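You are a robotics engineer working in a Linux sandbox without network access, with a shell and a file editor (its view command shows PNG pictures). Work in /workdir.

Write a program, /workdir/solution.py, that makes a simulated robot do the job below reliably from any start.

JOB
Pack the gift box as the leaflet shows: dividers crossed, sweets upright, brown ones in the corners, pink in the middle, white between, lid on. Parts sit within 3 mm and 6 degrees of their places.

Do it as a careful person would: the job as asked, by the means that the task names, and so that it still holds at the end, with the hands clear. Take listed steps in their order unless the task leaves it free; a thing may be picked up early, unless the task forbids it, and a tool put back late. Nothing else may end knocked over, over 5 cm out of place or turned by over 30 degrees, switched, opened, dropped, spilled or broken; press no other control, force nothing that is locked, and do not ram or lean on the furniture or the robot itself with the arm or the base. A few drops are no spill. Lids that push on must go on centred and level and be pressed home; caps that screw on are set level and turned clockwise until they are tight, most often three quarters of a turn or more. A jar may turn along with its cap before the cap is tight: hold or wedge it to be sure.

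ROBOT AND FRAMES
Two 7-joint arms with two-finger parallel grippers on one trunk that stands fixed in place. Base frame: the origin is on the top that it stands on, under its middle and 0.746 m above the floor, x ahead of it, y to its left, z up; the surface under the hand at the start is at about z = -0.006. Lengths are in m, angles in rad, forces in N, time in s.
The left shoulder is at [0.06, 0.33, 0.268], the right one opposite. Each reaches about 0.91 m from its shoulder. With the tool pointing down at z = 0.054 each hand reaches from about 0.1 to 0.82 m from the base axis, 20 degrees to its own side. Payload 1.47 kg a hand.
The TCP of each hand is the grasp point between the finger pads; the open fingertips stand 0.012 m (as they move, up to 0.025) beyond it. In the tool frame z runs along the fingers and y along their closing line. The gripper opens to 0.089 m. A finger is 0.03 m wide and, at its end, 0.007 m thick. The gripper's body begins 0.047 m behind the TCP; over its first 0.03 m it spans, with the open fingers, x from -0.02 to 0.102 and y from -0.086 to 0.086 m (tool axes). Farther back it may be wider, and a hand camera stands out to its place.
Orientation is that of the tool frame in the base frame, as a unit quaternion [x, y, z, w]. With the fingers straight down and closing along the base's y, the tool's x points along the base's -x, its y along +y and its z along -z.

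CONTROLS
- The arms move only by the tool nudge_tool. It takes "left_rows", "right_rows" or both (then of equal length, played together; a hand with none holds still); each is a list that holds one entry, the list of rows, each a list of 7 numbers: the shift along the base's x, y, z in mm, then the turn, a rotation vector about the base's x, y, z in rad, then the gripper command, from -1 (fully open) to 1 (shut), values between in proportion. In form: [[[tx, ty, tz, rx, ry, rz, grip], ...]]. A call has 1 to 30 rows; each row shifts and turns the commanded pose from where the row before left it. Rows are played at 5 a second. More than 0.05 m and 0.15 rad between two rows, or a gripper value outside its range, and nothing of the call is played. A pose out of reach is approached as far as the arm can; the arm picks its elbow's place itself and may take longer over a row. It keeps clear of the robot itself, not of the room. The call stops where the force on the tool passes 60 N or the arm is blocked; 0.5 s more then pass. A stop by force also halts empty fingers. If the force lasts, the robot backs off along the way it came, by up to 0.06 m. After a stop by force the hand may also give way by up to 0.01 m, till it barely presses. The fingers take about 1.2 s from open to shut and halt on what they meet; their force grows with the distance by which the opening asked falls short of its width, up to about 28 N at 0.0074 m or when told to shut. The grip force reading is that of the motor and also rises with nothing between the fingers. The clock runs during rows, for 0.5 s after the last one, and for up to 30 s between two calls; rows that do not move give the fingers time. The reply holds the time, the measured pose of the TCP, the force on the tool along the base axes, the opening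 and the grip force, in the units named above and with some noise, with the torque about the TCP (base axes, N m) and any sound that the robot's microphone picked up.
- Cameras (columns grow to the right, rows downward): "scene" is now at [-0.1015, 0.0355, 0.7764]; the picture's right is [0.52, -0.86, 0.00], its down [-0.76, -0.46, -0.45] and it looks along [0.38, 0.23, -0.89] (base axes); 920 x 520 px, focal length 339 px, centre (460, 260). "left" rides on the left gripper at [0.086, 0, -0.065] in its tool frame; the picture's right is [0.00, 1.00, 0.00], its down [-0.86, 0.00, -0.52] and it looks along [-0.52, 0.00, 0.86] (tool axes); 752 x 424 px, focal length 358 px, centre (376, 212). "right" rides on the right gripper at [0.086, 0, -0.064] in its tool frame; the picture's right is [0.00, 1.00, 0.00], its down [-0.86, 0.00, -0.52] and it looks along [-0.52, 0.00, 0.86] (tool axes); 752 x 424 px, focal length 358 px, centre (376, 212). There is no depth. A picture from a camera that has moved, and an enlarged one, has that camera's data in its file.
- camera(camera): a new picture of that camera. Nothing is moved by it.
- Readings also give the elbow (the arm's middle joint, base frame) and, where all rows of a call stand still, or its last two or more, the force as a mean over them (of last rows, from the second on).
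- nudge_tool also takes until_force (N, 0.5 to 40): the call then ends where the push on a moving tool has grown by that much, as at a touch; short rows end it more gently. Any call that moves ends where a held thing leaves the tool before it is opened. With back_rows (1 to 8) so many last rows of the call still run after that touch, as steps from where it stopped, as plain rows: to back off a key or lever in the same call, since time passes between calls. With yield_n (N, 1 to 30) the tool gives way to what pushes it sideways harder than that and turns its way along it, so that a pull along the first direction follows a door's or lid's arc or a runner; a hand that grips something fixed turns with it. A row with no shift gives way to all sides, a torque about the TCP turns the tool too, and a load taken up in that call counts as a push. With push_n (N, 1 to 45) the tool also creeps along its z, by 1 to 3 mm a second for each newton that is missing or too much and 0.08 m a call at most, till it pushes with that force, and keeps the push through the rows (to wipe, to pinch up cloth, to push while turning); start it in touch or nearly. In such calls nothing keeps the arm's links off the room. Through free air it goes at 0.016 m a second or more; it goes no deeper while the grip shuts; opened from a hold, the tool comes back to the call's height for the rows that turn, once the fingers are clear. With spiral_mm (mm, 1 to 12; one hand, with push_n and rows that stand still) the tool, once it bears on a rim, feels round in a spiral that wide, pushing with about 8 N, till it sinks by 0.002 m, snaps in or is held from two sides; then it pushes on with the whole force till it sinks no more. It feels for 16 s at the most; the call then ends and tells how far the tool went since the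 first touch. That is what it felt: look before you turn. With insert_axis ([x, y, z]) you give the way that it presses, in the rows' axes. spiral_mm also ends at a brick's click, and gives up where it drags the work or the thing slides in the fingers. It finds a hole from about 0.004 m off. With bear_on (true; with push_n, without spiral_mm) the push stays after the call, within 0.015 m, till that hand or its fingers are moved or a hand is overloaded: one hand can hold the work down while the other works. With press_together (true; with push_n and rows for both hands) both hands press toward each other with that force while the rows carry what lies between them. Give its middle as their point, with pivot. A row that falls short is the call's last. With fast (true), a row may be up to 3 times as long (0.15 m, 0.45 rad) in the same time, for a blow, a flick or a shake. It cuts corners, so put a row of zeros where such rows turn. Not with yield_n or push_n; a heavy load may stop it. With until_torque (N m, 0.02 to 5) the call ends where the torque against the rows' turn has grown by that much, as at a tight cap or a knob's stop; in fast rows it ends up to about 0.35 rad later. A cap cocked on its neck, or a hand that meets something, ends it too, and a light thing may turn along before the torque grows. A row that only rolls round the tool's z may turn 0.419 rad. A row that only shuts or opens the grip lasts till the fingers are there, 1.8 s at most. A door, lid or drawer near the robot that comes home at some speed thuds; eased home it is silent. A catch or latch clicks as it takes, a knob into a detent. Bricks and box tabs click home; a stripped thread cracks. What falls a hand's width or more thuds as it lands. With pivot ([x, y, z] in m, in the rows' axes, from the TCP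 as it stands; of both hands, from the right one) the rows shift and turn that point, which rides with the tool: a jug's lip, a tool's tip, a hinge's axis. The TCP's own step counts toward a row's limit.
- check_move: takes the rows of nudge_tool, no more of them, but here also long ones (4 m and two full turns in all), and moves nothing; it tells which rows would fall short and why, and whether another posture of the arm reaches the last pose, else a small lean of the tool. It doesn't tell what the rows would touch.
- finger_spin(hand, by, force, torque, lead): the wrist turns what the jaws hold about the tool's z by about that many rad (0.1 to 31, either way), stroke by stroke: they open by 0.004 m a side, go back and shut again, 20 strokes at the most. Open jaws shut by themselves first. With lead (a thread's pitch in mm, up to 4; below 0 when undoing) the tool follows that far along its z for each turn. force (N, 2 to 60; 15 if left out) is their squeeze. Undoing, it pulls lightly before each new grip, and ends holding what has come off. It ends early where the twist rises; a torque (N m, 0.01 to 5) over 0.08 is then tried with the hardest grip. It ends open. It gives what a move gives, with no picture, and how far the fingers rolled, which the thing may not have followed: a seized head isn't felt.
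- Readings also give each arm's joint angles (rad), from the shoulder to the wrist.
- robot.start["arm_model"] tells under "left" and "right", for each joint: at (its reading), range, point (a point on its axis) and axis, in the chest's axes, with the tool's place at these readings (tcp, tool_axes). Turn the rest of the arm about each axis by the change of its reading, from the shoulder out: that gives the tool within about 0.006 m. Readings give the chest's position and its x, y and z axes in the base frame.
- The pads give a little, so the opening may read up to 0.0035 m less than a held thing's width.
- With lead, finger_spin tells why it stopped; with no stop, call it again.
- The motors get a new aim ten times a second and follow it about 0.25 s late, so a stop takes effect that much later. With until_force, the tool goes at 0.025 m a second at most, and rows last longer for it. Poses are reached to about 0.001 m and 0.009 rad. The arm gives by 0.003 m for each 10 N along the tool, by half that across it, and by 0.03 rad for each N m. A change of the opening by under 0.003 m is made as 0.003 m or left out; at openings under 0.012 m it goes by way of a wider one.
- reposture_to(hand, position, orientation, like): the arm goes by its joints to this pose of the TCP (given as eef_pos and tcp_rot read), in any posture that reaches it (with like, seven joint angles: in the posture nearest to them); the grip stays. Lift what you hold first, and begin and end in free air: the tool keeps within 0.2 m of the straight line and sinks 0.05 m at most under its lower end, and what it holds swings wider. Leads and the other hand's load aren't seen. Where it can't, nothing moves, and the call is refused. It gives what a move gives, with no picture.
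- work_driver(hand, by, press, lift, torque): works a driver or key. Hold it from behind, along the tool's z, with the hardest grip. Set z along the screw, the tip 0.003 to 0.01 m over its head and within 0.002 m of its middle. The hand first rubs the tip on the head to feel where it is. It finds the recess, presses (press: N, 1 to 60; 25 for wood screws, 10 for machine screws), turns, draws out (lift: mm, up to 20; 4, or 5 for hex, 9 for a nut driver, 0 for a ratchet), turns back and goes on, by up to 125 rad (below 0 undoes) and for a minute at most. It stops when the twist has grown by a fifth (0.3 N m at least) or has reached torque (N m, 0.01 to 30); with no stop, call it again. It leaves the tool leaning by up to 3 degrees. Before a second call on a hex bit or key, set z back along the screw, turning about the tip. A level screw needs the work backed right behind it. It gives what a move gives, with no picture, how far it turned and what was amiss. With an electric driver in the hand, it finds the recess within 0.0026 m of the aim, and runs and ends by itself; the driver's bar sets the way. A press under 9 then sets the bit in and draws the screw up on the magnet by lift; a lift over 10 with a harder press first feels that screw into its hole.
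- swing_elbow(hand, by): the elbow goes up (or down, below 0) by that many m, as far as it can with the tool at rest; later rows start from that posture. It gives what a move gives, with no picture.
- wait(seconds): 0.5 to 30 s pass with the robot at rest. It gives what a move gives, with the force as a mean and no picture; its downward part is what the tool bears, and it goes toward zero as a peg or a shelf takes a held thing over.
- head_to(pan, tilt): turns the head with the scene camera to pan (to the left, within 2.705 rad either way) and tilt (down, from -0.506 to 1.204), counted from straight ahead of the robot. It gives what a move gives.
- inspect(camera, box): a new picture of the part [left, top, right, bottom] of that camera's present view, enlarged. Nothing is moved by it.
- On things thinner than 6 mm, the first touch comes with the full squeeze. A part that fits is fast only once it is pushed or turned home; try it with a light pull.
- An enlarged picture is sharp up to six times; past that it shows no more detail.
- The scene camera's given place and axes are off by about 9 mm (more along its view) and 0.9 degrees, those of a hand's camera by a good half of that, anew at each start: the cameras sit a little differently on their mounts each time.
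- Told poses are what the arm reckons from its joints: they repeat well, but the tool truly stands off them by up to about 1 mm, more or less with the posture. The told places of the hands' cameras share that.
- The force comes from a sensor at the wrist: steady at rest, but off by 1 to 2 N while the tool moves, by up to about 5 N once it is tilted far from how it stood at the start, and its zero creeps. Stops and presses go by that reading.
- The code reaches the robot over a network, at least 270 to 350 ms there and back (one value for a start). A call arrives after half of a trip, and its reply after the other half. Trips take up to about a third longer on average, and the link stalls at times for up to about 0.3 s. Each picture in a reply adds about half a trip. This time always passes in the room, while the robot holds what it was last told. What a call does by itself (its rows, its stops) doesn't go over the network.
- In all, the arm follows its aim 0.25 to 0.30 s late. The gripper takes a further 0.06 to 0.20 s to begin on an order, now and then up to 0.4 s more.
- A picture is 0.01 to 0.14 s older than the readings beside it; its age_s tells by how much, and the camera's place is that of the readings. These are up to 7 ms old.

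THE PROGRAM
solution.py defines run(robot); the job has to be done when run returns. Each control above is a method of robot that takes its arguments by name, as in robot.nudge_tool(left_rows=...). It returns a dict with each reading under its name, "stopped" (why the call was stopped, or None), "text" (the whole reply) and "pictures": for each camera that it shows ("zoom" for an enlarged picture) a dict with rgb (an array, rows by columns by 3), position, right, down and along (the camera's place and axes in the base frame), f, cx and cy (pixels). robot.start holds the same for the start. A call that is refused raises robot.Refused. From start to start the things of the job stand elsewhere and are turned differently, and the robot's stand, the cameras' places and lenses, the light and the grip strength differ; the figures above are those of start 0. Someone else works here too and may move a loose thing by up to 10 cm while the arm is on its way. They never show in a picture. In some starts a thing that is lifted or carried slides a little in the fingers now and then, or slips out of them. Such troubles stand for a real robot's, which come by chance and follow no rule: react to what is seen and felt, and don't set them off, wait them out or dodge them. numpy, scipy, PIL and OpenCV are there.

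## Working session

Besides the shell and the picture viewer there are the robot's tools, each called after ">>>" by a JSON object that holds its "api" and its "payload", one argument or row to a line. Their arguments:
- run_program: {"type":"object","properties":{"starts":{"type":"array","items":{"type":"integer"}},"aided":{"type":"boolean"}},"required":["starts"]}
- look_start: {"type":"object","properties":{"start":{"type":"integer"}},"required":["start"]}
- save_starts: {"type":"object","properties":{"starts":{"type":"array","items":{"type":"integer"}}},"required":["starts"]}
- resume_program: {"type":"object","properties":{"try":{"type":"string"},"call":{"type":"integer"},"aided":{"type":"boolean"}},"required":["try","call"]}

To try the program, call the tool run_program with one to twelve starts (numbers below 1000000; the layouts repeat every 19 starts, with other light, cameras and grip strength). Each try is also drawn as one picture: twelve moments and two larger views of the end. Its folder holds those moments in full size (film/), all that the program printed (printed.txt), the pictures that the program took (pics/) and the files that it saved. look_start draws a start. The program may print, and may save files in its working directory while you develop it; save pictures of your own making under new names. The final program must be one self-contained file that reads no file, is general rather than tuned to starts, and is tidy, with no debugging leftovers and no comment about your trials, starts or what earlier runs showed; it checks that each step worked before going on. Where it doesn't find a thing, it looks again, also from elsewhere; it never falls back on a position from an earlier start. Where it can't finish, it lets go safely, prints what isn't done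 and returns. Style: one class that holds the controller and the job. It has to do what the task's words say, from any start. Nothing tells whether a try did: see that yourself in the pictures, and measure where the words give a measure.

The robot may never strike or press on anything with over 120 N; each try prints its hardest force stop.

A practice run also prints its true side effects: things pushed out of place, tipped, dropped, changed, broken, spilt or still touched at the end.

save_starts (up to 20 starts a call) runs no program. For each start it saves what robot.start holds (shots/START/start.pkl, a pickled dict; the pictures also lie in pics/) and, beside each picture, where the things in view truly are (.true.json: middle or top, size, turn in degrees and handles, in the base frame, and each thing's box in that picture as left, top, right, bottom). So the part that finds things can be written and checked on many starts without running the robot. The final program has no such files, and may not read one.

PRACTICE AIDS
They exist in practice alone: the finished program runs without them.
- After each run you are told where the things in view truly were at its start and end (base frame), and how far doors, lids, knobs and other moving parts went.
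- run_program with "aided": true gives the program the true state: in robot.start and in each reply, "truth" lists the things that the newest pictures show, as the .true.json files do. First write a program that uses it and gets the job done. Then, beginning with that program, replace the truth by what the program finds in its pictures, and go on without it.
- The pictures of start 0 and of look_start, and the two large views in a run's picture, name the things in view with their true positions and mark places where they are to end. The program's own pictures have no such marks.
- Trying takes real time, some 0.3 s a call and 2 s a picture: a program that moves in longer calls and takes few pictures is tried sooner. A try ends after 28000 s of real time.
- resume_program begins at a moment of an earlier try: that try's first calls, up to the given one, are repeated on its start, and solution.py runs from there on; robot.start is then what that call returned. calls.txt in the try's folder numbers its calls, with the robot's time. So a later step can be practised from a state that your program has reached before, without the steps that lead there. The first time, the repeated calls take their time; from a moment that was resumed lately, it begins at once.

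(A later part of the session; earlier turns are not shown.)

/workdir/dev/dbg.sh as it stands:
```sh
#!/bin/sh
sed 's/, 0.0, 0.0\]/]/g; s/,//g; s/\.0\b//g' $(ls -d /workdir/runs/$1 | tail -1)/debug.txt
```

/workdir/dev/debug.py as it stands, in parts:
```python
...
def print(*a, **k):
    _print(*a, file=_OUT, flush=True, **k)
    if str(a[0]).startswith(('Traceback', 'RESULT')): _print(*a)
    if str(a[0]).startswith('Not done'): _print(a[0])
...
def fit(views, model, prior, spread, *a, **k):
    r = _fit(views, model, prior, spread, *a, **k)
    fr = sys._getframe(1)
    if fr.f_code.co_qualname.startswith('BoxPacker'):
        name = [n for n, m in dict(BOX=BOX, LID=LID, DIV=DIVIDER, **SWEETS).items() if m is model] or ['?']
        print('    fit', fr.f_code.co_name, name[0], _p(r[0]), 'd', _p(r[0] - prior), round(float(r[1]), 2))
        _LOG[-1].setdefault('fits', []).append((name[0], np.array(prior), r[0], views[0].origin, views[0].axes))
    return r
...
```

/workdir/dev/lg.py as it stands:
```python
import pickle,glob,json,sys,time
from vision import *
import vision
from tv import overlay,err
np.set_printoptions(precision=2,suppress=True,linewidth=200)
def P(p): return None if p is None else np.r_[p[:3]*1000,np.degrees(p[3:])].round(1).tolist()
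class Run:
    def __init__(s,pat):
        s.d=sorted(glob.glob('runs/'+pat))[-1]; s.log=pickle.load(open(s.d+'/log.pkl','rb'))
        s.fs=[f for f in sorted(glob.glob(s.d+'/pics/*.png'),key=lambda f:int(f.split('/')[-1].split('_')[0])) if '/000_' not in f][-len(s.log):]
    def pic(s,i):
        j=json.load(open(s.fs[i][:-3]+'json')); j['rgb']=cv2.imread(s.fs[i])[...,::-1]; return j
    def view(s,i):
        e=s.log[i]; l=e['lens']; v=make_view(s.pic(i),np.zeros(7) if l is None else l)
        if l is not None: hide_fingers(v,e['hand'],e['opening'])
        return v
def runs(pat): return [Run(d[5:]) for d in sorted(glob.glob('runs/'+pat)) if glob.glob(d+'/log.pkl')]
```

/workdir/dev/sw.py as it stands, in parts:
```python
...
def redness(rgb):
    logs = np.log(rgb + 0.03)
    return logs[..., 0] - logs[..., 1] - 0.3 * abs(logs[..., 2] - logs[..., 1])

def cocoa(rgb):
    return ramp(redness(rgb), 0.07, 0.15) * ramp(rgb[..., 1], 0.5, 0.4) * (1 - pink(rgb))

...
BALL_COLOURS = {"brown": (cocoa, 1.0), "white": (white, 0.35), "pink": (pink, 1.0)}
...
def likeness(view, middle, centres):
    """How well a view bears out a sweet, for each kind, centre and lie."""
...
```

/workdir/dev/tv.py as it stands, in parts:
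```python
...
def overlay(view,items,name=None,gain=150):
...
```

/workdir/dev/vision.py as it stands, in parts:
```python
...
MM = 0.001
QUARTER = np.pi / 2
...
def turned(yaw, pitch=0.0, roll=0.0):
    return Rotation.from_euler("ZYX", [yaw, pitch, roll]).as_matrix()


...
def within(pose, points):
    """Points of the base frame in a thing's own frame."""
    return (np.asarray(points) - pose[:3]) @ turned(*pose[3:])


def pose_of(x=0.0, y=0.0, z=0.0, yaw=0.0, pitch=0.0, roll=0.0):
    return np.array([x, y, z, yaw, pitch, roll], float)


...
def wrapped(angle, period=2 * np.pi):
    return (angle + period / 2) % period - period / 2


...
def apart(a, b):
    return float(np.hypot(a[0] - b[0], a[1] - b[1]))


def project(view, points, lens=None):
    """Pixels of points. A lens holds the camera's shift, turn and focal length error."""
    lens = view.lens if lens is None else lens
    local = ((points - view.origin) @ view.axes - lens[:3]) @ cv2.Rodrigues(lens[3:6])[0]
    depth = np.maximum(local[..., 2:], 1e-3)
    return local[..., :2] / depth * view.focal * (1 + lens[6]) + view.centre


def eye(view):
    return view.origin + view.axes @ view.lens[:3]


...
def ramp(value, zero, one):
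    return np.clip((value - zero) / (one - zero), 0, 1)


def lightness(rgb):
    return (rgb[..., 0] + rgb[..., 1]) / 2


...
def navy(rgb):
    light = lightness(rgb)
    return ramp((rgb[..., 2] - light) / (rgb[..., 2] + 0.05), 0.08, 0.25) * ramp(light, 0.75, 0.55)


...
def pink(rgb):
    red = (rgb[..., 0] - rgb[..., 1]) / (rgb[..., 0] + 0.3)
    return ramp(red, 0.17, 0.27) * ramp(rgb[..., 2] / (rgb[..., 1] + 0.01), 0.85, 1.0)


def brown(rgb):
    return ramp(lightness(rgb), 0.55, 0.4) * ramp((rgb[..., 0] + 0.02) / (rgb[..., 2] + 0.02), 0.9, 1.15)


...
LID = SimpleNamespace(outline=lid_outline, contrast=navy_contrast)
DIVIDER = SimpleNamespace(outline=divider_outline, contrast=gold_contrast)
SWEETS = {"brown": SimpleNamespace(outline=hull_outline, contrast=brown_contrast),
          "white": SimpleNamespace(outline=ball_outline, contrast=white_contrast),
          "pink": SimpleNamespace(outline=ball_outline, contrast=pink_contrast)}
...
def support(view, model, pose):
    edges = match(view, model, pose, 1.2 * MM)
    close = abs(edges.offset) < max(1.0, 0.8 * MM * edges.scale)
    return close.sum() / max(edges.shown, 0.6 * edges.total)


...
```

View /workdir/pics/m.png

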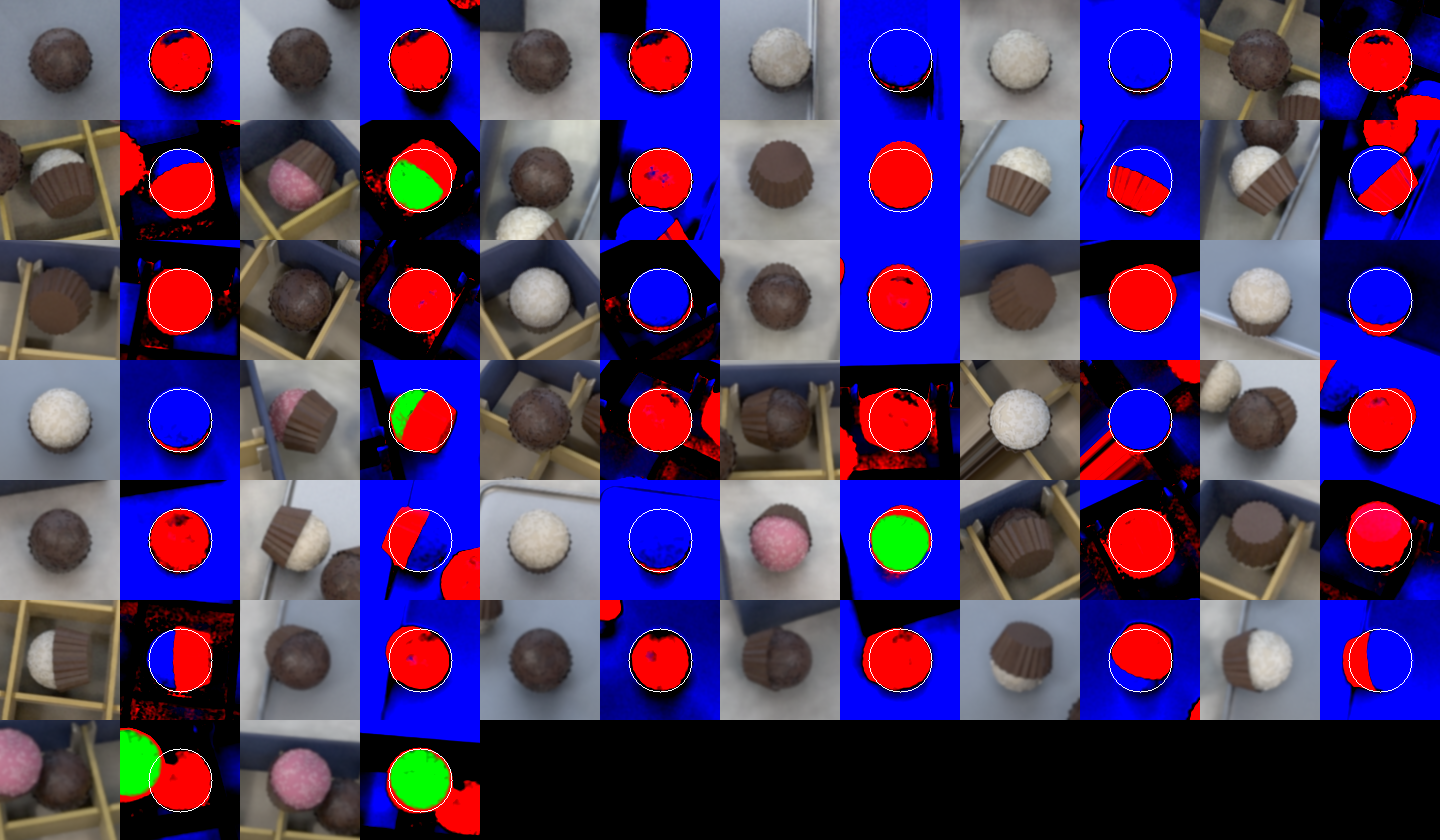

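```bash
cd /workdir && cat > dev/q2.py <<'E'
from lg import *
from collections import defaultdict
D=defaultdict(list)
for r in runs('046_*'):
    for i,e in enumerate(r.log):
        if e['where'] not in ('pack_sweet','pack_divider','put_lid') or not e['truth']: continue
        name,prior,pose,o,a=e['fits'][-1]
        v=r.view(i); v.origin,v.axes=o,a
        m=dict(DIV=DIVIDER,LID=LID,**SWEETS)[name]; sh=support(v,m,pose)
        if name in SWEETS:
            b=[t for t in e['truth'] if t['name']=='gift box'][0]; yaw=e['box'][3]+wrapped(np.radians(b['yaw'])-e['box'][3],QUARTER)
            B=pose_of(*b['centre'],e['box'][3])
            T=min((within(B,t['centre']) for t in e['truth'] if t['name'].endswith('sweet')),key=lambda p:apart(p,prior))
            h=turned(e['hand'][3]-e['box'][3])[:2,:2]
            D[name].append(np.r_[(pose-prior)[:2]@h*1000,(T-prior[:3])[:2]@h*1000,sh])
        elif name=='DIV' or abs(prior[2]-.0235)<1e-4: D[name].append(np.r_[P(pose-prior),sh])
for k,v in D.items():
    v=np.array(v); print(k,len(v)); print(np.percentile(v,[0,10,50,90,100],axis=0))
    if k in SWEETS: d=v[:,:2]-v[:,2:4]; print(' err',np.median(d,0),np.percentile(abs(d),[50,90,100],axis=0).ravel())
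for r in runs('046_*')[:4]: print([t for t in r.log[0]['truth'] if 'leaf' in t['name'] or 'tray' in t['name']])
E
python dev/q2.py; python - <<'E'
import json,glob,numpy as np
m=[]
for s in range(19):
    T={}
    for f in glob.glob(f'/workdir/shots/{s}/pics/*.true.json'):
        j=json.load(open(f)); j=j if isinstance(j,list) else j.get('things',j)
        for t in j:
            if t['name'].endswith('sweet'): T[tuple(t['centre'])]=1
    p=np.array(list(T))[:,:2]; d=np.linalg.norm(p[:,None]-p,axis=2)+np.eye(len(p)); m.append(round(d.min()*1000))
print(m)
E
```

```text
DIV 40
[[ 0.   -1.6  -1.4  -0.3  -1.7   0.    0.72]
 [ 0.   -0.4  -0.82 -0.1  -0.9   0.    0.81]
 [ 0.   -0.    1.3   0.    0.7   0.    0.89]
 [ 0.    0.8   3.45  0.11  1.84  0.    0.94]
 [ 0.    2.1   5.5   0.4   3.3   0.    1.  ]]
pink 11
[[-0.49 -1.63 -0.26 -2.18  0.92]
 [-0.12 -1.29 -0.08 -1.98  1.  ]
 [ 0.45  0.93  0.28  0.96  1.  ]
 [ 1.04  1.31  0.88  1.23  1.  ]
 [ 2.72  1.42  2.92  1.93  1.  ]]
 err [0.16 0.25] [0.28 0.34 0.6  0.62 0.66 0.69]
white 42
[[-0.99 -1.11 -1.16 -1.43  0.78]
 [-0.55 -0.63 -0.61 -0.9   0.8 ]
 [ 0.34  0.12  0.25  0.16  0.92]
 [ 1.05  0.82  1.41  0.9   1.  ]
 [ 2.76  1.11  2.97  1.36  1.  ]]
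 err [-0.05  0.03] [0.31 0.33 0.63 0.72 0.97 0.88]
brown 40
[[-5.82 -1.48 -0.99 -1.17  0.3 ]
 [-4.14 -0.51 -0.66 -0.89  0.45]
 [-0.51  0.03  0.28  0.21  0.64]
 [ 1.02  0.87  1.54  0.89  0.82]
 [ 1.57  2.68  9.27  2.42  0.95]]
 err [-0.52 -0.07] [ 0.74  0.5   4.86  1.19 15.09  2.63]
LID 9
[[-1.4  -1.2  -0.9  -0.4   0.   -0.1   0.96]
 [-1.08 -0.64 -0.58 -0.16  0.08 -0.02  0.97]
 [-0.7  -0.3  -0.3   0.    0.1   0.    1.  ]
 [ 0.24  0.44  0.02  0.22  0.22  0.1   1.  ]
 [ 0.4   0.6   0.1   0.3   0.3   0.1   1.  ]]
[]
[]
[]
[]Traceback (most recent call last):
  File "<stdin>", line 9, in <module>
IndexError: too many indices for array: array is 1-dimensional, but 2 were indexed
```

```bash
cd /workdir && cat > dev/q2.py <<'E'
from lg import *
from sw import cocoa
ims=[]
for r in runs('046_*'):
    for i,e in enumerate(r.log):
        if e['where']!='pack_sweet' or not e['truth']: continue
        name,prior,pose,o,a=e['fits'][-1]
        if name!='brown': continue
        v=r.view(i); v.origin,v.axes=o,a
        im=overlay(v,[(SWEETS[name],pose)],gain=400); c=tuple(map(float,project(v,prior[:3])))
        raw=(v.rgb*400).clip(0,255).astype(np.uint8); co=np.dstack([(cocoa(cv2.GaussianBlur(v.rgb,(0,0),1))*255).astype(np.uint8)]*3)
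        ims.append(np.hstack([cv2.getRectSubPix(x,(120,120),c) for x in (raw,im,co)])[...,::-1])
ims=ims[::2][:20]
cv2.imwrite('pics/m.png',np.vstack([np.hstack(ims[i:i+4]) for i in range(0,len(ims),4)]))
print({t['name'] for e in r.log for t in e['truth']})
E
python dev/q2.py; ls shots | head -30; ls shots/0 shots/0/pics; head -c 600 shots/0/pics/*scene*.true.json
```

```text
{'gift box lid', 'gift box', 'slotted board', 'strawberry sweet', 'gold divider', 'chocolate sweet', 'steel sweet tray', 'spiked wheel', 'coconut sweet'}
0
1
10
11
12
13
14
15
16
17
18
2
3
4
5
6
7
8
9
shots/0:
pics
start.pkl

shots/0/pics:
000_left.json
000_left.png
000_left.true.json
000_right.json
000_right.png
000_right.true.json
000_scene.json
000_scene.png
000_scene.true.json
{"time_s": 0.0, "things": [{"name": "gift box", "centre": [0.38, 0.161, 0.014], "size": [0.15, 0.15, 0.04], "yaw": -93.0, "tilt": 0, "foot_top_z": [-0.006, 0.034], "box": [472, 194, 550, 268]}, {"name": "gold divider", "centre": [0.285, 0.313, 0.011], "size": [0.142, 0.002, 0.022], "yaw": -55.0, "tilt": 0, "foot_top_z": [0.0, 0.022], "box": [432, 227, 471, 234]}, {"name": "gold divider", "centre": [0.322, 0.339, 0.011], "size": [0.142, 0.002, 0.022], "yaw": -55.0, "tilt": 0, "foot_top_z": [0.0, 0.022], "box": [430, 213, 470, 220]}, {"name": "gold divider", "centre": [0.359, 0.365, 0.011], "siz
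```

View /workdir/pics/m.png

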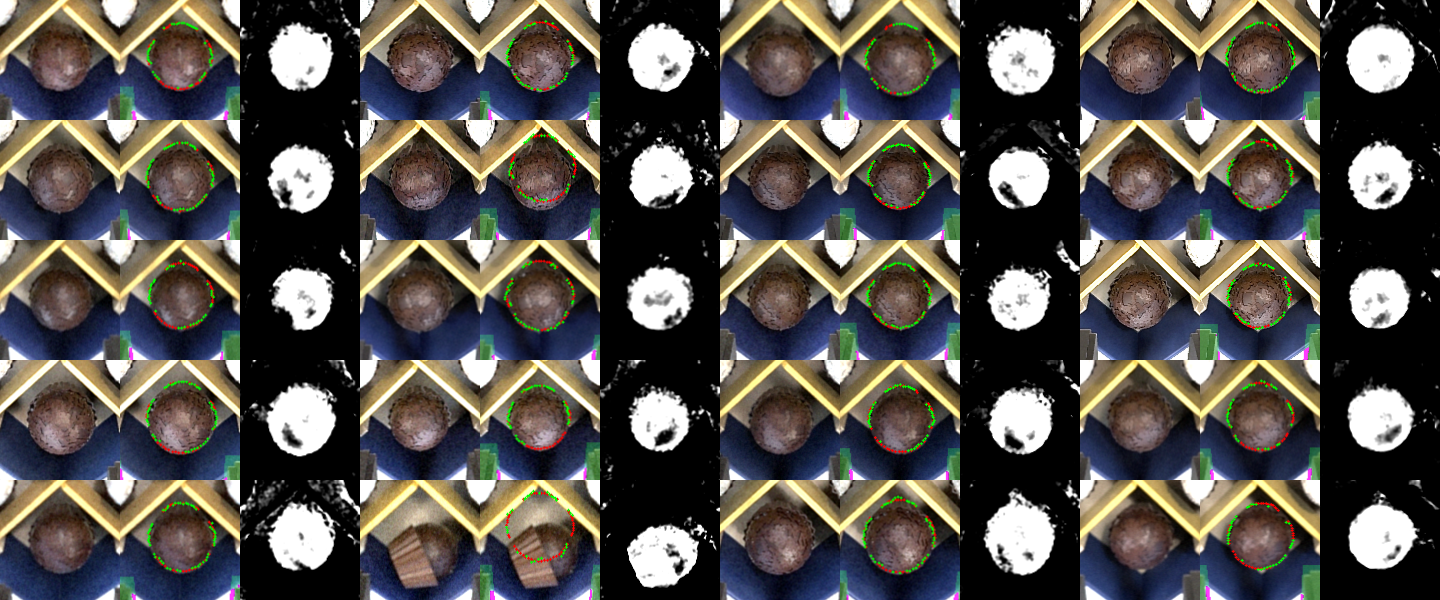

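```bash
cd /workdir && cat > dev/q2.py <<'E'
from lg import *
from sw import cocoa,redness
rng=np.random.default_rng(0)
data={'pack_sweet':[], 'approach':[]}
for r in runs('046_*'):
    for i,e in enumerate(r.log):
        if e['where'] not in data or not e['truth']: continue
        S=[t for t in e['truth'] if t['name'].endswith('sweet')]
        if not S: continue
        t=min(S,key=lambda t:apart(t['centre'],e['hand']))
        if t['name'][:3]!='cho' or t['tilt'] or apart(t['centre'],e['hand'])>.03: continue
        data[e['where']].append((r.view(i),pose_of(*t['centre'][:2],e['table']+.0207)))
def c1(s,i): return np.maximum(s[...,2]-0.65*s[...,0],s[...,1]-0.75*s[...,0])/(0.5*lightness(i)+.15)*ramp(brown(i),0,.5)
def c2(s,i): return np.sqrt(0.015*c1(s,i).clip(0))
def c3(s,i): return 0.08*np.tanh(c1(s,i)/0.08)
def c4(s,i): return 0.08*np.tanh(c1(s,i)/0.08)*ramp(redness(i),0.0,0.08)
def c5(s,i): return c2(s,i)*ramp(redness(i),0.0,0.08)
def c6(s,i): return c1(s,i)*ramp(redness(i),0.0,0.08)
def c7(s,i): return (s[...,2]-0.6*s[...,0])/(0.5*lightness(i)+.15)*ramp(brown(i),0,.5)
def c8(s,i): return 0.05*np.tanh(c1(s,i)/0.04)*ramp(redness(i),-0.05,0.1)
for c in (brown_contrast,c1,c2,c3,c4,c5,c6,c7,c8):
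  m=SimpleNamespace(outline=hull_outline,contrast=c); out=[]
  for k,D in data.items():
    E=[]
    for v,p in D:
      for off in ((0,0),(.003,0),(-.003,.001)):
        q,sh=fit([v],m,p+pose_of(*off),[5*MM,5*MM,0,0,0,0],5*MM); E.append(np.r_[apart(p,q)*1000,sh])
    E=np.array(E); out.append('%s err %s share %s'%(k,np.percentile(E[:,0],[50,90,98,100]),np.percentile(E[:,1],[0,10,50])))
  print(c.__name__[:5].ljust(5),*out)
E
python dev/q2.py;  python - <<'E'
import json,glob,numpy as np
m=[]
for s in range(19):
    T={}
    for f in glob.glob(f'/workdir/shots/{s}/pics/*.true.json'):
        for t in json.load(open(f))['things']:
            if t['name'].endswith('sweet'): T[tuple(t['centre'])]=1
    if len(T)>1: p=np.array(list(T))[:,:2]; d=np.linalg.norm(p[:,None]-p,axis=2)+np.eye(len(p)); m.append(round(d.min()*1000))
print(m)
E
```

```text
brown pack_sweet err [1.51 4.96 6.05 6.58] share [0.3  0.43 0.55] approach err [0.84 1.43 1.82 1.95] share [0.85 0.93 1.  ]
c1    pack_sweet err [1.01 4.95 5.73 6.89] share [0.38 0.47 0.65] approach err [0.84 1.41 1.8  1.95] share [0.87 0.95 1.  ]
c2    pack_sweet err [1.03 4.69 5.76 6.54] share [0.35 0.44 0.63] approach err [0.84 1.41 1.8  1.95] share [0.88 0.95 1.  ]
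c3    pack_sweet err [1.07 4.59 5.75 6.96] share [0.42 0.47 0.63] approach err [0.83 1.41 1.8  1.94] share [0.87 0.95 1.  ]
c4    pack_sweet err [0.86 3.22 4.8  6.37] share [0.32 0.5  0.67] approach err [0.87 1.38 1.78 1.96] share [0.72 0.9  0.98]
c5    pack_sweet err [0.86 2.94 4.89 6.69] share [0.32 0.46 0.65] approach err [0.87 1.4  1.8  1.96] share [0.78 0.92 0.98]
c6    pack_sweet err [0.87 3.31 4.94 5.73] share [0.28 0.47 0.67] approach err [0.87 1.4  1.79 1.96] share [0.8  0.93 1.  ]
c7    pack_sweet err [1.14 4.46 6.36 6.99] share [0.3  0.42 0.57] approach err [0.84 1.42 1.81 1.95] share [0.87 0.95 1.  ]
c8    pack_sweet err [0.89 2.95 4.21 6.85] share [0.37 0.52 0.7 ] approach err [0.83 1.39 1.78 2.03] share [0.65 0.8  0.97]
[63, 63, 64, 64, 63, 64, 63, 64, 63, 63, 64, 64, 63]
```

```bash
cd /workdir && python - <<'E'
s=open('dev/q2.py').read()
s=s[:s.index('for c in (brown')]+'''
from sw import likeness
G={}
for k,D in data.items():
    G[k]=[];E=[]
    for v,p in D:
        cs=p[:3]+[*rng.uniform(-.002,.002,2),0]+np.mgrid[-9:10:.75,-9:10:.75,0:1].reshape(3,-1).T*MM
        s=likeness(v,cs.mean(0),cs)[0,:,0]; w=np.exp(50*(s-s.max())); g=pose_of(*(w@cs/w.sum())); G[k].append(g); E.append([apart(g,p)*1000,s.max()])
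    E=np.array(E); print(k,np.percentile(E[:,0],[50,90,98,100]),np.percentile(E[:,1],[0,10,50]))
for c in (brown_contrast,c1,c6,c7,c8):
  m=SimpleNamespace(outline=hull_outline,contrast=c); out=[]
  for k,D in data.items():
    E=[]
    for (v,p),g in zip(D,G[k]):
        q,sh=fit([v],m,g,[1*MM,1*MM,0,0,0,0],1.5*MM); E.append(np.r_[apart(p,q)*1000,sh])
    E=np.array(E); out.append('%s err %s share %s'%(k,np.percentile(E[:,0],[50,90,98,100]),np.percentile(E[:,1],[0,10,50])))
  print(c.__name__[:5].ljust(5),*out)
'''
open('dev/q2.py','w').write(s)
E
python dev/q2.py
```

```text
pack_sweet [1.15 2.49 3.3  3.59] [0.42 0.6  0.72]
approach [0.75 1.81 3.41 3.64] [0.46 0.57 0.66]
brown pack_sweet err [0.91 1.76 3.97 4.07] share [0.4  0.43 0.58] approach err [0.83 1.41 1.78 1.95] share [0.85 0.93 1.  ]
c1    pack_sweet err [0.81 1.56 3.97 4.27] share [0.38 0.55 0.67] approach err [0.83 1.39 1.76 1.95] share [0.87 0.95 1.  ]
c6    pack_sweet err [0.81 1.68 3.7  4.25] share [0.33 0.51 0.68] approach err [0.86 1.38 1.74 1.95] share [0.8  0.93 1.  ]
c7    pack_sweet err [0.88 2.04 3.98 3.99] share [0.3  0.38 0.57] approach err [0.83 1.39 1.77 1.95] share [0.87 0.95 1.  ]
c8    pack_sweet err [0.81 1.72 2.73 3.4 ] share [0.35 0.55 0.7 ] approach err [0.85 1.44 1.88 3.34] share [0.3  0.8  0.97]
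```

```bash
cd /workdir && python - <<'E'
s=open('dev/q2.py').read()
s=s[:s.index('from sw import likeness')]+'''
import sw
from sw import likeness
def c9(s,i): return np.maximum(s[...,2]-s[...,0],s[...,1]-s[...,2])*4*ramp(brown(i),0,.5)
def c10(s,i): return np.maximum(s[...,2]-s[...,0],2*s[...,1]-s[...,2]-s[...,0])*4*ramp(brown(i),0,.5)
def c11(s,i): return np.maximum(s[...,2]-s[...,0],2*s[...,1]-.8*s[...,2]-.8*s[...,0])*4*ramp(sw.cocoa(i),0,.5)
def c12(s,i): return np.maximum(s[...,2]-s[...,0],2*s[...,1]-s[...,2]-s[...,0])*4*ramp(sw.cocoa(i),0,.5)
def c13(s,i): return 0.06*np.tanh(c11(s,i)/.05)
for kb,lo,hi in ((.3,.06,.13),(.4,.03,.11),(.5,.02,.10)):
  def cocoa(rgb):
    l=np.log(rgb+.03); return ramp(l[...,0]-l[...,1]+kb*(l[...,2]-l[...,1]),lo,hi)*ramp(rgb[...,1],.5,.4)*(1-navy(rgb))*(1-pink(rgb))
  sw.cocoa=cocoa; sw.BALL_COLOURS['brown']=(cocoa,1)
  G={}
  for k,D in data.items():
    G[k]=[];E=[]
    for v,p in D:
        cs=p[:3]+[*rng.uniform(-.002,.002,2),0]+np.mgrid[-9:10:.75,-9:10:.75,0:1].reshape(3,-1).T*MM
        s=likeness(v,cs.mean(0),cs)[0,:,0]; w=np.exp(50*(s-s.max())); g=pose_of(*(w@cs/w.sum())); G[k].append(g); E.append([apart(g,p)*1000,s.max()])
    E=np.array(E); print(kb,k,np.percentile(E[:,0],[50,90,98,100]),np.percentile(E[:,1],[0,10,50]))
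  for c in (brown_contrast,c9,c10,c11,c12,c13) if kb==.4 else ():
   m=SimpleNamespace(outline=hull_outline,contrast=c); out=[]
   for k,D in data.items():
    E=[]
    for (v,p),g in zip(D,G[k]):
        q,sh=fit([v],m,g,[1*MM,1*MM,0,0,0,0],1.5*MM); E.append(np.r_[apart(p,q)*1000,sh,apart(p,fit([v],m,p+pose_of(*rng.uniform(-.003,.003,2)),[5*MM,5*MM,0,0,0,0],5*MM)[0])*1000])
    E=np.array(E); out.append('%s err %s share %s direct %s'%(k[:4],np.percentile(E[:,0],[50,90,100]),np.percentile(E[:,1],[0,50]),np.percentile(E[:,2],[50,90,100])))
   print(c.__name__[:5].ljust(5),*out)
'''
open('dev/q2.py','w').write(s)
E
python dev/q2.py
```

```text
0.3 pack_sweet [1.26 2.29 3.02 3.22] [0.58 0.77 0.87]
0.3 approach [0.64 1.51 2.41 2.47] [0.66 0.71 0.79]
0.4 pack_sweet [1.   2.14 2.45 2.5 ] [0.71 0.85 0.9 ]
0.4 approach [0.67 1.56 2.03 2.3 ] [0.74 0.8  0.85]
brown pack err [0.89 1.53 2.14] share [0.38 0.58] direct [1.09 4.74 6.04] appr err [0.83 1.41 1.95] share [0.85 1.  ] direct [0.84 1.41 1.95]
c9    pack err [1.3  1.81 2.34] share [0.57 0.77] direct [1.4  4.11 6.1 ] appr err [0.86 1.36 2.  ] share [0.65 0.98] direct [0.85 1.37 2.  ]
c10   pack err [1.27 1.83 2.42] share [0.63 0.8 ] direct [1.25 2.13 5.4 ] appr err [0.88 1.36 2.  ] share [0.62 0.98] direct [0.88 1.37 2.  ]
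c11   pack err [1.14 1.69 2.57] share [0.62 0.82] direct [0.96 1.64 2.26] appr err [0.93 1.48 1.95] share [0.92 1.  ] direct [0.93 1.49 1.95]
c12   pack err [1.37 1.95 2.39] share [0.57 0.8 ] direct [1.38 2.21 2.72] appr err [0.89 1.4  1.98] share [0.62 0.98] direct [0.9  1.41 1.98]
c13   pack err [1.14 1.74 2.57] share [0.67 0.85] direct [0.96 1.63 2.27] appr err [0.93 1.49 1.95] share [0.92 1.  ] direct [0.93 1.5  1.95]
0.5 pack_sweet [1.1  2.15 2.52 2.9 ] [0.72 0.82 0.88]
0.5 approach [0.71 1.4  2.04 2.38] [0.78 0.83 0.87]
```

```bash
cd /workdir && cat > dev/q2.py <<'E'
from lg import *
import re
for r in runs('04[468]_*'):
    out=[]; prev=None
    for i,e in enumerate(r.log):
        if e['where'] in('line_up','home_in','put_lid') and e['truth'] and prev in('approach','hover'):
            T=[t for t in e['truth'] if t['name'].split()[-1] in('sweet','divider','lid')]
            if not T: continue
            t=min(T,key=lambda t:np.linalg.norm(t['centre']-e['hand'][:3])); p=within(e['hand'],t['centre'])*1000
            out.append('%s%d/%d'%(t['name'][1],round(p[2]),min(t['tilt'],180-t['tilt'])))
        prev=e['where']
    s=open(r.d+'/debug.txt').read()
    print(r.d[5:],' '.join(out),re.findall(r"trouble pack_(\w+ \[.*?\]) call \d+ it (?:slipped|is not in the f)",s))
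E
python dev/q2.py
```

```text
044_start1  []
044_start14  []
044_start16  []
044_start18  []
044_start2  ['divider [True]', 'divider [True]']
044_start28  []
044_start32  ['divider [True]', 'divider [True]', 'divider [True]', 'divider [True]', 'divider [True]', 'divider [True]', 'divider [False]', 'divider [False]', 'divider [False]', 'divider [False]', 'divider [False]', 'divider [False]']
044_start4  ["sweet ['white', (-1, 0)]"]
046_start13 o1/0 o0/0 o0/0 o0/0 o1/0 o0/0 o0/0 o0/0 h0/0 h1/0 h1/0 h1/0 i-1/0 []
046_start14 o0/0 o0/0 o0/0 o-1/0 t-1/1 o0/0 o1/0 o0/0 o0/0 o1/0 o0/0 o0/0 o0/0 ["sweet ['white', (-1, 0)]"]
046_start16 o0/0 []
046_start2 o0/0 o-1/0 o0/0 o-1/0 t0/0 o1/0 o1/0 o1/0 o1/0 h1/0 h0/0 h0/0 h1/0 i-5/5 i-5/1 i-3/0 i-3/0 i-2/0 i-2/0 i-3/0 i-2/0 []
046_start28 o0/0 o0/0 o0/0 o0/0 o0/0 o0/0 o1/0 o-1/0 h1/0 h0/0 h0/0 h0/0 i-2/0 []
046_start32 o0/0 o0/0 o0/0 o-2/0 o0/0 o1/0 o0/0 o0/0 o0/0 h1/0 h0/0 h2/0 h1/0 i-6/0 []
046_start37 o0/0 o0/0 o-1/0 o-2/0 o-1/0 t1/0 o1/0 o1/0 o1/1 o0/0 h0/0 h1/0 h1/0 h1/0 i-2/0 []
046_start51 o0/0 o0/0 o0/0 o0/0 o1/0 t2/0 o0/0 o1/0 o0/0 o1/0 h1/0 h1/0 h0/0 h0/0 i-2/0 []
046_start52 o-1/0 o0/0 o0/0 o-1/0 t0/0 o0/0 o0/0 o0/0 o0/0 h0/0 h0/0 h0/0 h0/0 i-2/0 []
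046_start66 o0/0 o-1/0 o0/0 o0/0 o0/0 o0/0 o0/0 o0/0 h0/1 h0/0 h0/0 h0/0 i-2/0 []
046_start70 o0/0 o0/0 o0/0 o0/0 o0/0 o0/0 o1/0 o1/0 h0/0 h1/0 h0/77 h0/0 h1/0 i-6/1 i-3/0 ["sweet ['brown', (1, 1)]"]
046_start9 o1/0 o-1/0 o0/0 o0/0 t0/0 o-1/0 o0/0 o-1/0 o0/0 h1/0 h0/0 h2/0 h1/0 i-2/0 []
048_start1 o0/0 o0/0 o-1/0 o0/0 []
048_start14 o-1/0 o-1/0 o0/0 o-1/0 []
048_start18 o0/0 o-2/0 o0/0 o-1/0 []
048_start3 o0/1 o0/0 o-1/0 o0/0 []
048_start70 o-2/0 o-1/1 o0/0 o-2/0 []
048_start9 o0/0 o-1/0 o-1/0 o1/0 []
```

```bash
cd /workdir && for s in 046_start14 046_start70 044_start4; do dev/dbg.sh $s | grep -B9 -m1 -E "trouble pack_sweet.*(slipped|not in the f)" | cut -c1-200; echo; done; sed -n 196,204p runs/046_start14/calls.txt | cut -c1-250; ls runs/046_start14
```

```text
  plan right [358.3 -259.6 13.8 135] [0 0 -2.1 180] [-48 0 20.6 180]
   look 46 call 222 right approach
  plan right [366.3 -265.1 13.8 135] [0 0 -2.1 180] [-48 0 20.6 180]
   look 47 call 225 right approach
>> take [] call 225 t 471.7
    settle [0.8 0.1 0.5 -0 -0.1 0.3] jaw 43.9/0
    jaw 27 -> 30/6.2
>> line_up [(np.float64(0.0261677802956041) np.float64(0.008167780295604096))] call 232 t 485.5
   STOPPED call 234 stopped in row 9 (right hand): the held thing left the tool; the commanded pose is now the measured one
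RESULT trouble pack_sweet ['white' (-1 0)] call 235 it slipped out of the fingers

  plan left [330.6 -257.6 16 0] [-9 0 -2.1 0] [48 48 20.6 45]
   look 57 call 300 left approach
  plan left [320.9 -274.4 16 0] [-9 0 -2.1 0] [48 48 20.6 45]
   look 58 call 303 left approach
>> take [] call 303 t 632.6
    settle [0.1 0.3 -0.2 -0.3 0.1 -0.3] jaw 43.5/0.1
    jaw 27 -> 30.5/9.1
>> line_up [(np.float64(0.026630414337259697) np.float64(0.008630414337259695))] call 309 t 645.4
   STOPPED call 310 stopped in row 6 (left hand): the held thing left the tool; the commanded pose is now the measured one
RESULT trouble pack_sweet ['brown' (1 1)] call 311 it slipped out of the fingers

   TRUTH divi 0.4 z4; divi 0.4 z4; divi 0.4 z4 t180; divi 0.4 z4 t180; coco 0.6 z4; coco 1.5 z4; stra 1.4 z4
>> pack_sweet ['white' (-1 0)] call 251 t 517.6
  plan right [261.8 -188.2 11.6 180] [0 0 -2.1 180] [-48 0 20.6 180]
   look 51 call 254 right home_in
   look 52 call 256 right home_in
>> take [] call 256 t 523.6
    settle [-0.1 -0.1 -0 -0.1 -0.3 -0.1] jaw 43.9/0.1
    jaw 27 -> 30.7/10.6
   STOPPED call 261 stopped in row 4 (right hand): the held thing left the tool; the commanded pose is now the measured one
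RESULT trouble pack_sweet ['white' (-1 0)] call 262 it slipped out of the fingers

196 427.5 s check_move
197 428.9 s nudge_tool
198 429.2 s camera
199 431.3 s nudge_tool
200 432.8 s nudge_tool
201 434.2 s nudge_tool
202 435.6 s nudge_tool
203 439.0 s nudge_tool
204 440.9 s nudge_tool
calls.txt
debug.txt
film
film.png
log.pkl
pics
printed.txt
solution.py
```

```bash
cd /workdir && cat > solution.py <<'E'
def run(robot):
    s = robot.start; h = 'right' if s['right_opening'] < .04 and s['right_grasp_force'] > 2 else 'left'
    g = lambda mm: 1 - 2 * mm / 88.8
    def go(rows):
        r = robot.nudge_tool(**{h + '_rows': [rows]}); print(r['time_s'], r[h + '_eef_pos'], r[h + '_opening'], r[h + '_grasp_force'], r['stopped'])
    go([[0] * 6 + [g(44)]] * 3)
    go([[0, 0, -2.5, 0, 0, 0, g(44)]] * 4)
    go([[0] * 6 + [g(26)]] * 3)
    go([[0, 0, 5, 0, 0, 0, g(26)]] * 3)
    go([[0, 0, 10, 0, 0, 0, g(26)]] * 5)
    for k in range(3): go([[0, 30, 0, 0, 0, 0, g(26)]] * 4)
E
```

```text
(no output)
```

>>> {"api": "resume_program", "payload": {
  "try": "046_start14",
  "call": 231
}}

```text
start 14: the program ran to its end; ended at 498 s after 8 calls; force stops 0; side effects: sweet coconut4 is still touched; picture: runs/049_start14/film.png
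truly, at the start (base frame, m): 
truly, at the end (base frame, m): gift box middle [0.341, -0.01, 0.013], turned -95.0 degrees; gold divider middle [0.317, -0.008, 0.008], turned -95.0 degrees; gold divider middle [0.365, -0.012, 0.008], turned -94.0 degrees; gold divider middle [0.343, 0.014, 0.008], turned -4.0 degrees; gold divider middle [0.34, -0.033, 0.008], turned -5.0 degrees; chocolate sweet middle [0.274, -0.156, 0.012], turned 122.0 degrees; chocolate sweet middle [0.249, -0.215, 0.012], turned 169.0 degrees; chocolate sweet middle [0.224, -0.274, 0.012], turned -144.0 degrees; chocolate sweet middle [0.333, -0.181, 0.012], turned -97.0 degrees; coconut sweet middle [0.345, 0.037, 0.012], turned -52.0 degrees; coconut sweet middle [0.283, -0.299, 0.012], turned -3.0 degrees; coconut sweet middle [0.389, -0.013, 0.012], turned 84.0 degrees; coconut sweet middle [0.368, 0.094, 0.078], turned 91.0 degrees; strawberry sweet middle [0.344, -0.009, 0.012], turned -176.0 degrees; gift box lid middle [0.302, 0.385, 0.013], turned 142.0 degrees; slotted board middle [0.23, 0.173, 0.0], turned -77.0 degrees
485.1 [0.3661, -0.265, 0.037] 0.0446 0.1 None
486.8 [0.3664, -0.2652, 0.0265] 0.0446 0.1 None
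488.6 [0.3664, -0.2651, 0.0267] 0.0314 10.3 None
490.0 [0.367, -0.2651, 0.0425] 0.0314 10.8 None
491.9 [0.3662, -0.2656, 0.0919] 0.0314 10.3 None
494.3 [0.3673, -0.1457, 0.0925] 0.0314 10.5 None
495.9 [0.3664, -0.0263, 0.0916] 0.0307 9.8 None
497.5 [0.3673, 0.0943, 0.0918] 0.0307 10.7 None
```

>>> {"api": "resume_program", "payload": {
  "try": "046_start70",
  "call": 308
}}

```text
start 70: the program ran to its end; ended at 658 s after 8 calls; force stops 0; side effects: sweet chocolate2 is still touched; picture: runs/050_start70/film.png
truly, at the start (base frame, m): 
truly, at the end (base frame, m): gift box middle [0.386, -0.035, 0.015], turned 97.0 degrees; gold divider middle [0.361, -0.038, 0.01], turned -83.0 degrees; gold divider middle [0.41, -0.033, 0.01], turned -84.0 degrees; gold divider middle [0.383, -0.012, 0.01], turned 6.0 degrees; gold divider middle [0.388, -0.059, 0.01], turned 6.0 degrees; chocolate sweet middle [0.312, -0.211, 0.015], turned 153.0 degrees; chocolate sweet middle [0.321, 0.086, 0.08], turned -161.0 degrees; chocolate sweet middle [0.329, -0.338, 0.015], turned -113.0 degrees; chocolate sweet middle [0.375, -0.202, 0.015], turned -66.0 degrees; coconut sweet middle [0.339, -0.041, 0.015], turned -10.0 degrees; coconut sweet middle [0.392, -0.082, 0.015], turned -8.0 degrees; coconut sweet middle [0.38, 0.012, 0.015], turned 34.0 degrees; coconut sweet middle [0.434, -0.03, 0.015], turned 129.0 degrees; strawberry sweet middle [0.386, -0.037, 0.015], turned 132.0 degrees; gift box lid middle [0.234, 0.38, 0.016], turned -86.0 degrees; slotted board middle [0.25, 0.16, 0.003], turned -76.0 degrees
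645.2 [0.3123, -0.2738, 0.0387] 0.044 0.0 None
646.9 [0.3121, -0.2739, 0.0293] 0.044 0.1 None
648.8 [0.3121, -0.2739, 0.0294] 0.0315 12.1 None
650.3 [0.3125, -0.2735, 0.0441] 0.0315 12.3 None
652.2 [0.3123, -0.2736, 0.094] 0.0315 12.1 None
654.0 [0.3118, -0.1536, 0.0939] 0.0315 12.0 None
655.7 [0.3123, -0.0336, 0.0941] 0.0315 11.8 None
657.4 [0.3123, 0.0854, 0.0943] 0.0315 11.7 None
```

```bash
cd /workdir && cat > solution.py <<'E'
def run(robot):
    s = robot.start; h = 'right' if s['right_eef_pos'][2] < .06 else 'left'
    g = lambda mm: 1 - 2 * mm / 88.8
    def go(rows):
        r = robot.nudge_tool(**{h + '_rows': [rows]}); print(r['time_s'], r[h + '_eef_pos'], r[h + '_opening'], r[h + '_grasp_force'], r['stopped'])
    go([[0, 0, -2.5, 0, 0, 0, g(44)]] * 4)
    go([[0] * 6 + [g(27)]] * 3)
    go([[0, 0, 4, 0, 0, 0, g(27)]] * 4)
    go([[0, 0, 10, 0, 0, 0, g(27)]] * 4)
    go([[0, 25, 0, 0, 0, 0, g(27)]] * 12)
E
```

```text
(no output)
```

>>> {"api": "resume_program", "payload": {
  "try": "046_start14",
  "call": 230
}}

```text
start 14: the program ran to its end; ended at 492 s after 5 calls; force stops 0; side effects: sweet coconut4 is still touched; picture: runs/051_start14/film.png
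truly, at the start (base frame, m): 
truly, at the end (base frame, m): gift box middle [0.341, -0.01, 0.013], turned -95.0 degrees; gold divider middle [0.317, -0.008, 0.008], turned -95.0 degrees; gold divider middle [0.365, -0.012, 0.008], turned -94.0 degrees; gold divider middle [0.343, 0.014, 0.008], turned -4.0 degrees; gold divider middle [0.34, -0.033, 0.008], turned -5.0 degrees; chocolate sweet middle [0.274, -0.156, 0.012], turned 122.0 degrees; chocolate sweet middle [0.249, -0.215, 0.012], turned 169.0 degrees; chocolate sweet middle [0.224, -0.274, 0.012], turned -144.0 degrees; chocolate sweet middle [0.333, -0.181, 0.012], turned -97.0 degrees; coconut sweet middle [0.345, 0.037, 0.012], turned -52.0 degrees; coconut sweet middle [0.283, -0.299, 0.012], turned -3.0 degrees; coconut sweet middle [0.389, -0.013, 0.012], turned 84.0 degrees; coconut sweet middle [0.368, 0.035, 0.068], turned 91.0 degrees; strawberry sweet middle [0.344, -0.009, 0.012], turned -176.0 degrees; gift box lid middle [0.302, 0.385, 0.013], turned 142.0 degrees; slotted board middle [0.23, 0.173, 0.0], turned -77.0 degrees
483.3 [0.3665, -0.2649, 0.027] 0.0439 0.1 None
485.1 [0.3665, -0.2649, 0.0269] 0.0314 9.0 None
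486.8 [0.3668, -0.2653, 0.0429] 0.0314 8.9 None
488.4 [0.3661, -0.2656, 0.0832] 0.0314 8.9 None
491.6 [0.3668, 0.0347, 0.0824] 0.0307 8.0 None
```

>>> {"api": "resume_program", "payload": {
  "try": "046_start70",
  "call": 307
}}

```text
start 70: the program ran to its end; ended at 652 s after 5 calls; force stops 0; side effects: sweet chocolate2 is still touched; picture: runs/052_start70/film.png
truly, at the start (base frame, m): 
truly, at the end (base frame, m): gift box middle [0.386, -0.035, 0.015], turned 97.0 degrees; gold divider middle [0.361, -0.038, 0.01], turned -83.0 degrees; gold divider middle [0.41, -0.033, 0.01], turned -84.0 degrees; gold divider middle [0.388, -0.059, 0.01], turned 6.0 degrees; chocolate sweet middle [0.312, -0.211, 0.015], turned 153.0 degrees; chocolate sweet middle [0.32, 0.026, 0.071], turned -161.0 degrees; chocolate sweet middle [0.329, -0.338, 0.015], turned -113.0 degrees; chocolate sweet middle [0.375, -0.202, 0.015], turned -66.0 degrees; coconut sweet middle [0.339, -0.041, 0.015], turned -10.0 degrees; coconut sweet middle [0.392, -0.082, 0.015], turned -8.0 degrees; coconut sweet middle [0.38, 0.012, 0.015], turned 34.0 degrees; coconut sweet middle [0.434, -0.03, 0.015], turned 129.0 degrees; strawberry sweet middle [0.386, -0.037, 0.015], turned 132.0 degrees; gift box lid middle [0.234, 0.38, 0.016], turned -86.0 degrees; slotted board middle [0.25, 0.16, 0.003], turned -76.0 degrees; leaflet middle [0.62, 0.041, 0.128], turned -89.0 degrees
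643.1 [0.3122, -0.2738, 0.0292] 0.0435 0.0 None
645.0 [0.3122, -0.2738, 0.0294] 0.0315 9.8 None
646.8 [0.3124, -0.2736, 0.0451] 0.0315 10.2 None
648.5 [0.3128, -0.2739, 0.0856] 0.0315 10.4 None
651.8 [0.3115, 0.0265, 0.0856] 0.0315 10.0 None
```

```bash
cd /workdir && sed -i 's/\[0, 0, -2.5, 0/[0, 0, 0, 0/' solution.py
```

```text
(no output)
```

>>> {"api": "resume_program", "payload": {
  "try": "046_start14",
  "call": 230
}}

```text
start 14: the program ran to its end; ended at 490 s after 5 calls; force stops 0; side effects: none; picture: runs/053_start14/film.png
truly, at the start (base frame, m): 
truly, at the end (base frame, m): gift box middle [0.341, -0.01, 0.013], turned -95.0 degrees; gold divider middle [0.317, -0.008, 0.008], turned -95.0 degrees; gold divider middle [0.365, -0.012, 0.008], turned -94.0 degrees; gold divider middle [0.343, 0.014, 0.008], turned -4.0 degrees; gold divider middle [0.34, -0.033, 0.008], turned -5.0 degrees; chocolate sweet middle [0.274, -0.156, 0.012], turned 122.0 degrees; chocolate sweet middle [0.249, -0.215, 0.012], turned 169.0 degrees; chocolate sweet middle [0.224, -0.274, 0.012], turned -144.0 degrees; chocolate sweet middle [0.331, -0.181, 0.012], turned -95.0 degrees; coconut sweet middle [0.345, 0.037, 0.012], turned -52.0 degrees; coconut sweet middle [0.283, -0.299, 0.012], turned -3.0 degrees; coconut sweet middle [0.389, -0.013, 0.012], turned 84.0 degrees; coconut sweet middle [0.361, -0.169, 0.012], turned -30.0 degrees; strawberry sweet middle [0.344, -0.009, 0.012], turned -176.0 degrees; gift box lid middle [0.302, 0.385, 0.013], turned 142.0 degrees; steel sweet tray middle [0.308, -0.24, -0.003], turned -113.0 degrees
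483.3 [0.3662, -0.2649, 0.0371] 0.0439 0.1 None
485.1 [0.3662, -0.2649, 0.0371] 0.0297 6.6 None
486.8 [0.3666, -0.2655, 0.0526] 0.0297 6.7 None
488.4 [0.3668, -0.2658, 0.0935] 0.0281 0.8 None
489.4 [0.3661, -0.2463, 0.0932] 0.0267 0.0 stopped in row 1 (right hand): the held thing left the tool; the commanded pose is now the measured one
```

>>> {"api": "resume_program", "payload": {
  "try": "046_start70",
  "call": 307
}}

```text
start 70: the program ran to its end; ended at 652 s after 5 calls; force stops 0; side effects: sweet chocolate2 is still touched; picture: runs/054_start70/film.png
truly, at the start (base frame, m): 
truly, at the end (base frame, m): gift box middle [0.386, -0.035, 0.015], turned 97.0 degrees; gold divider middle [0.361, -0.038, 0.01], turned -83.0 degrees; gold divider middle [0.41, -0.033, 0.01], turned -84.0 degrees; gold divider middle [0.388, -0.059, 0.01], turned 6.0 degrees; chocolate sweet middle [0.312, -0.211, 0.015], turned 153.0 degrees; chocolate sweet middle [0.32, 0.026, 0.071], turned -161.0 degrees; chocolate sweet middle [0.329, -0.338, 0.015], turned -113.0 degrees; chocolate sweet middle [0.375, -0.202, 0.015], turned -66.0 degrees; coconut sweet middle [0.339, -0.041, 0.015], turned -10.0 degrees; coconut sweet middle [0.392, -0.082, 0.015], turned -8.0 degrees; coconut sweet middle [0.434, -0.03, 0.015], turned 129.0 degrees; strawberry sweet middle [0.386, -0.037, 0.015], turned 132.0 degrees; gift box lid middle [0.234, 0.38, 0.016], turned -86.0 degrees; slotted board middle [0.25, 0.16, 0.003], turned -76.0 degrees; leaflet middle [0.62, 0.041, 0.128], turned -89.0 degrees; steel sweet tray middle [0.384, -0.266, -0.001], turned -82.0 degrees
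643.1 [0.3123, -0.2738, 0.0387] 0.0435 0.0 None
645.0 [0.3123, -0.2738, 0.0387] 0.0305 8.7 None
646.8 [0.312, -0.2739, 0.0543] 0.0305 9.1 None
648.5 [0.3122, -0.2743, 0.0953] 0.0305 9.3 None
651.8 [0.3116, 0.0261, 0.0956] 0.0305 8.9 None
```

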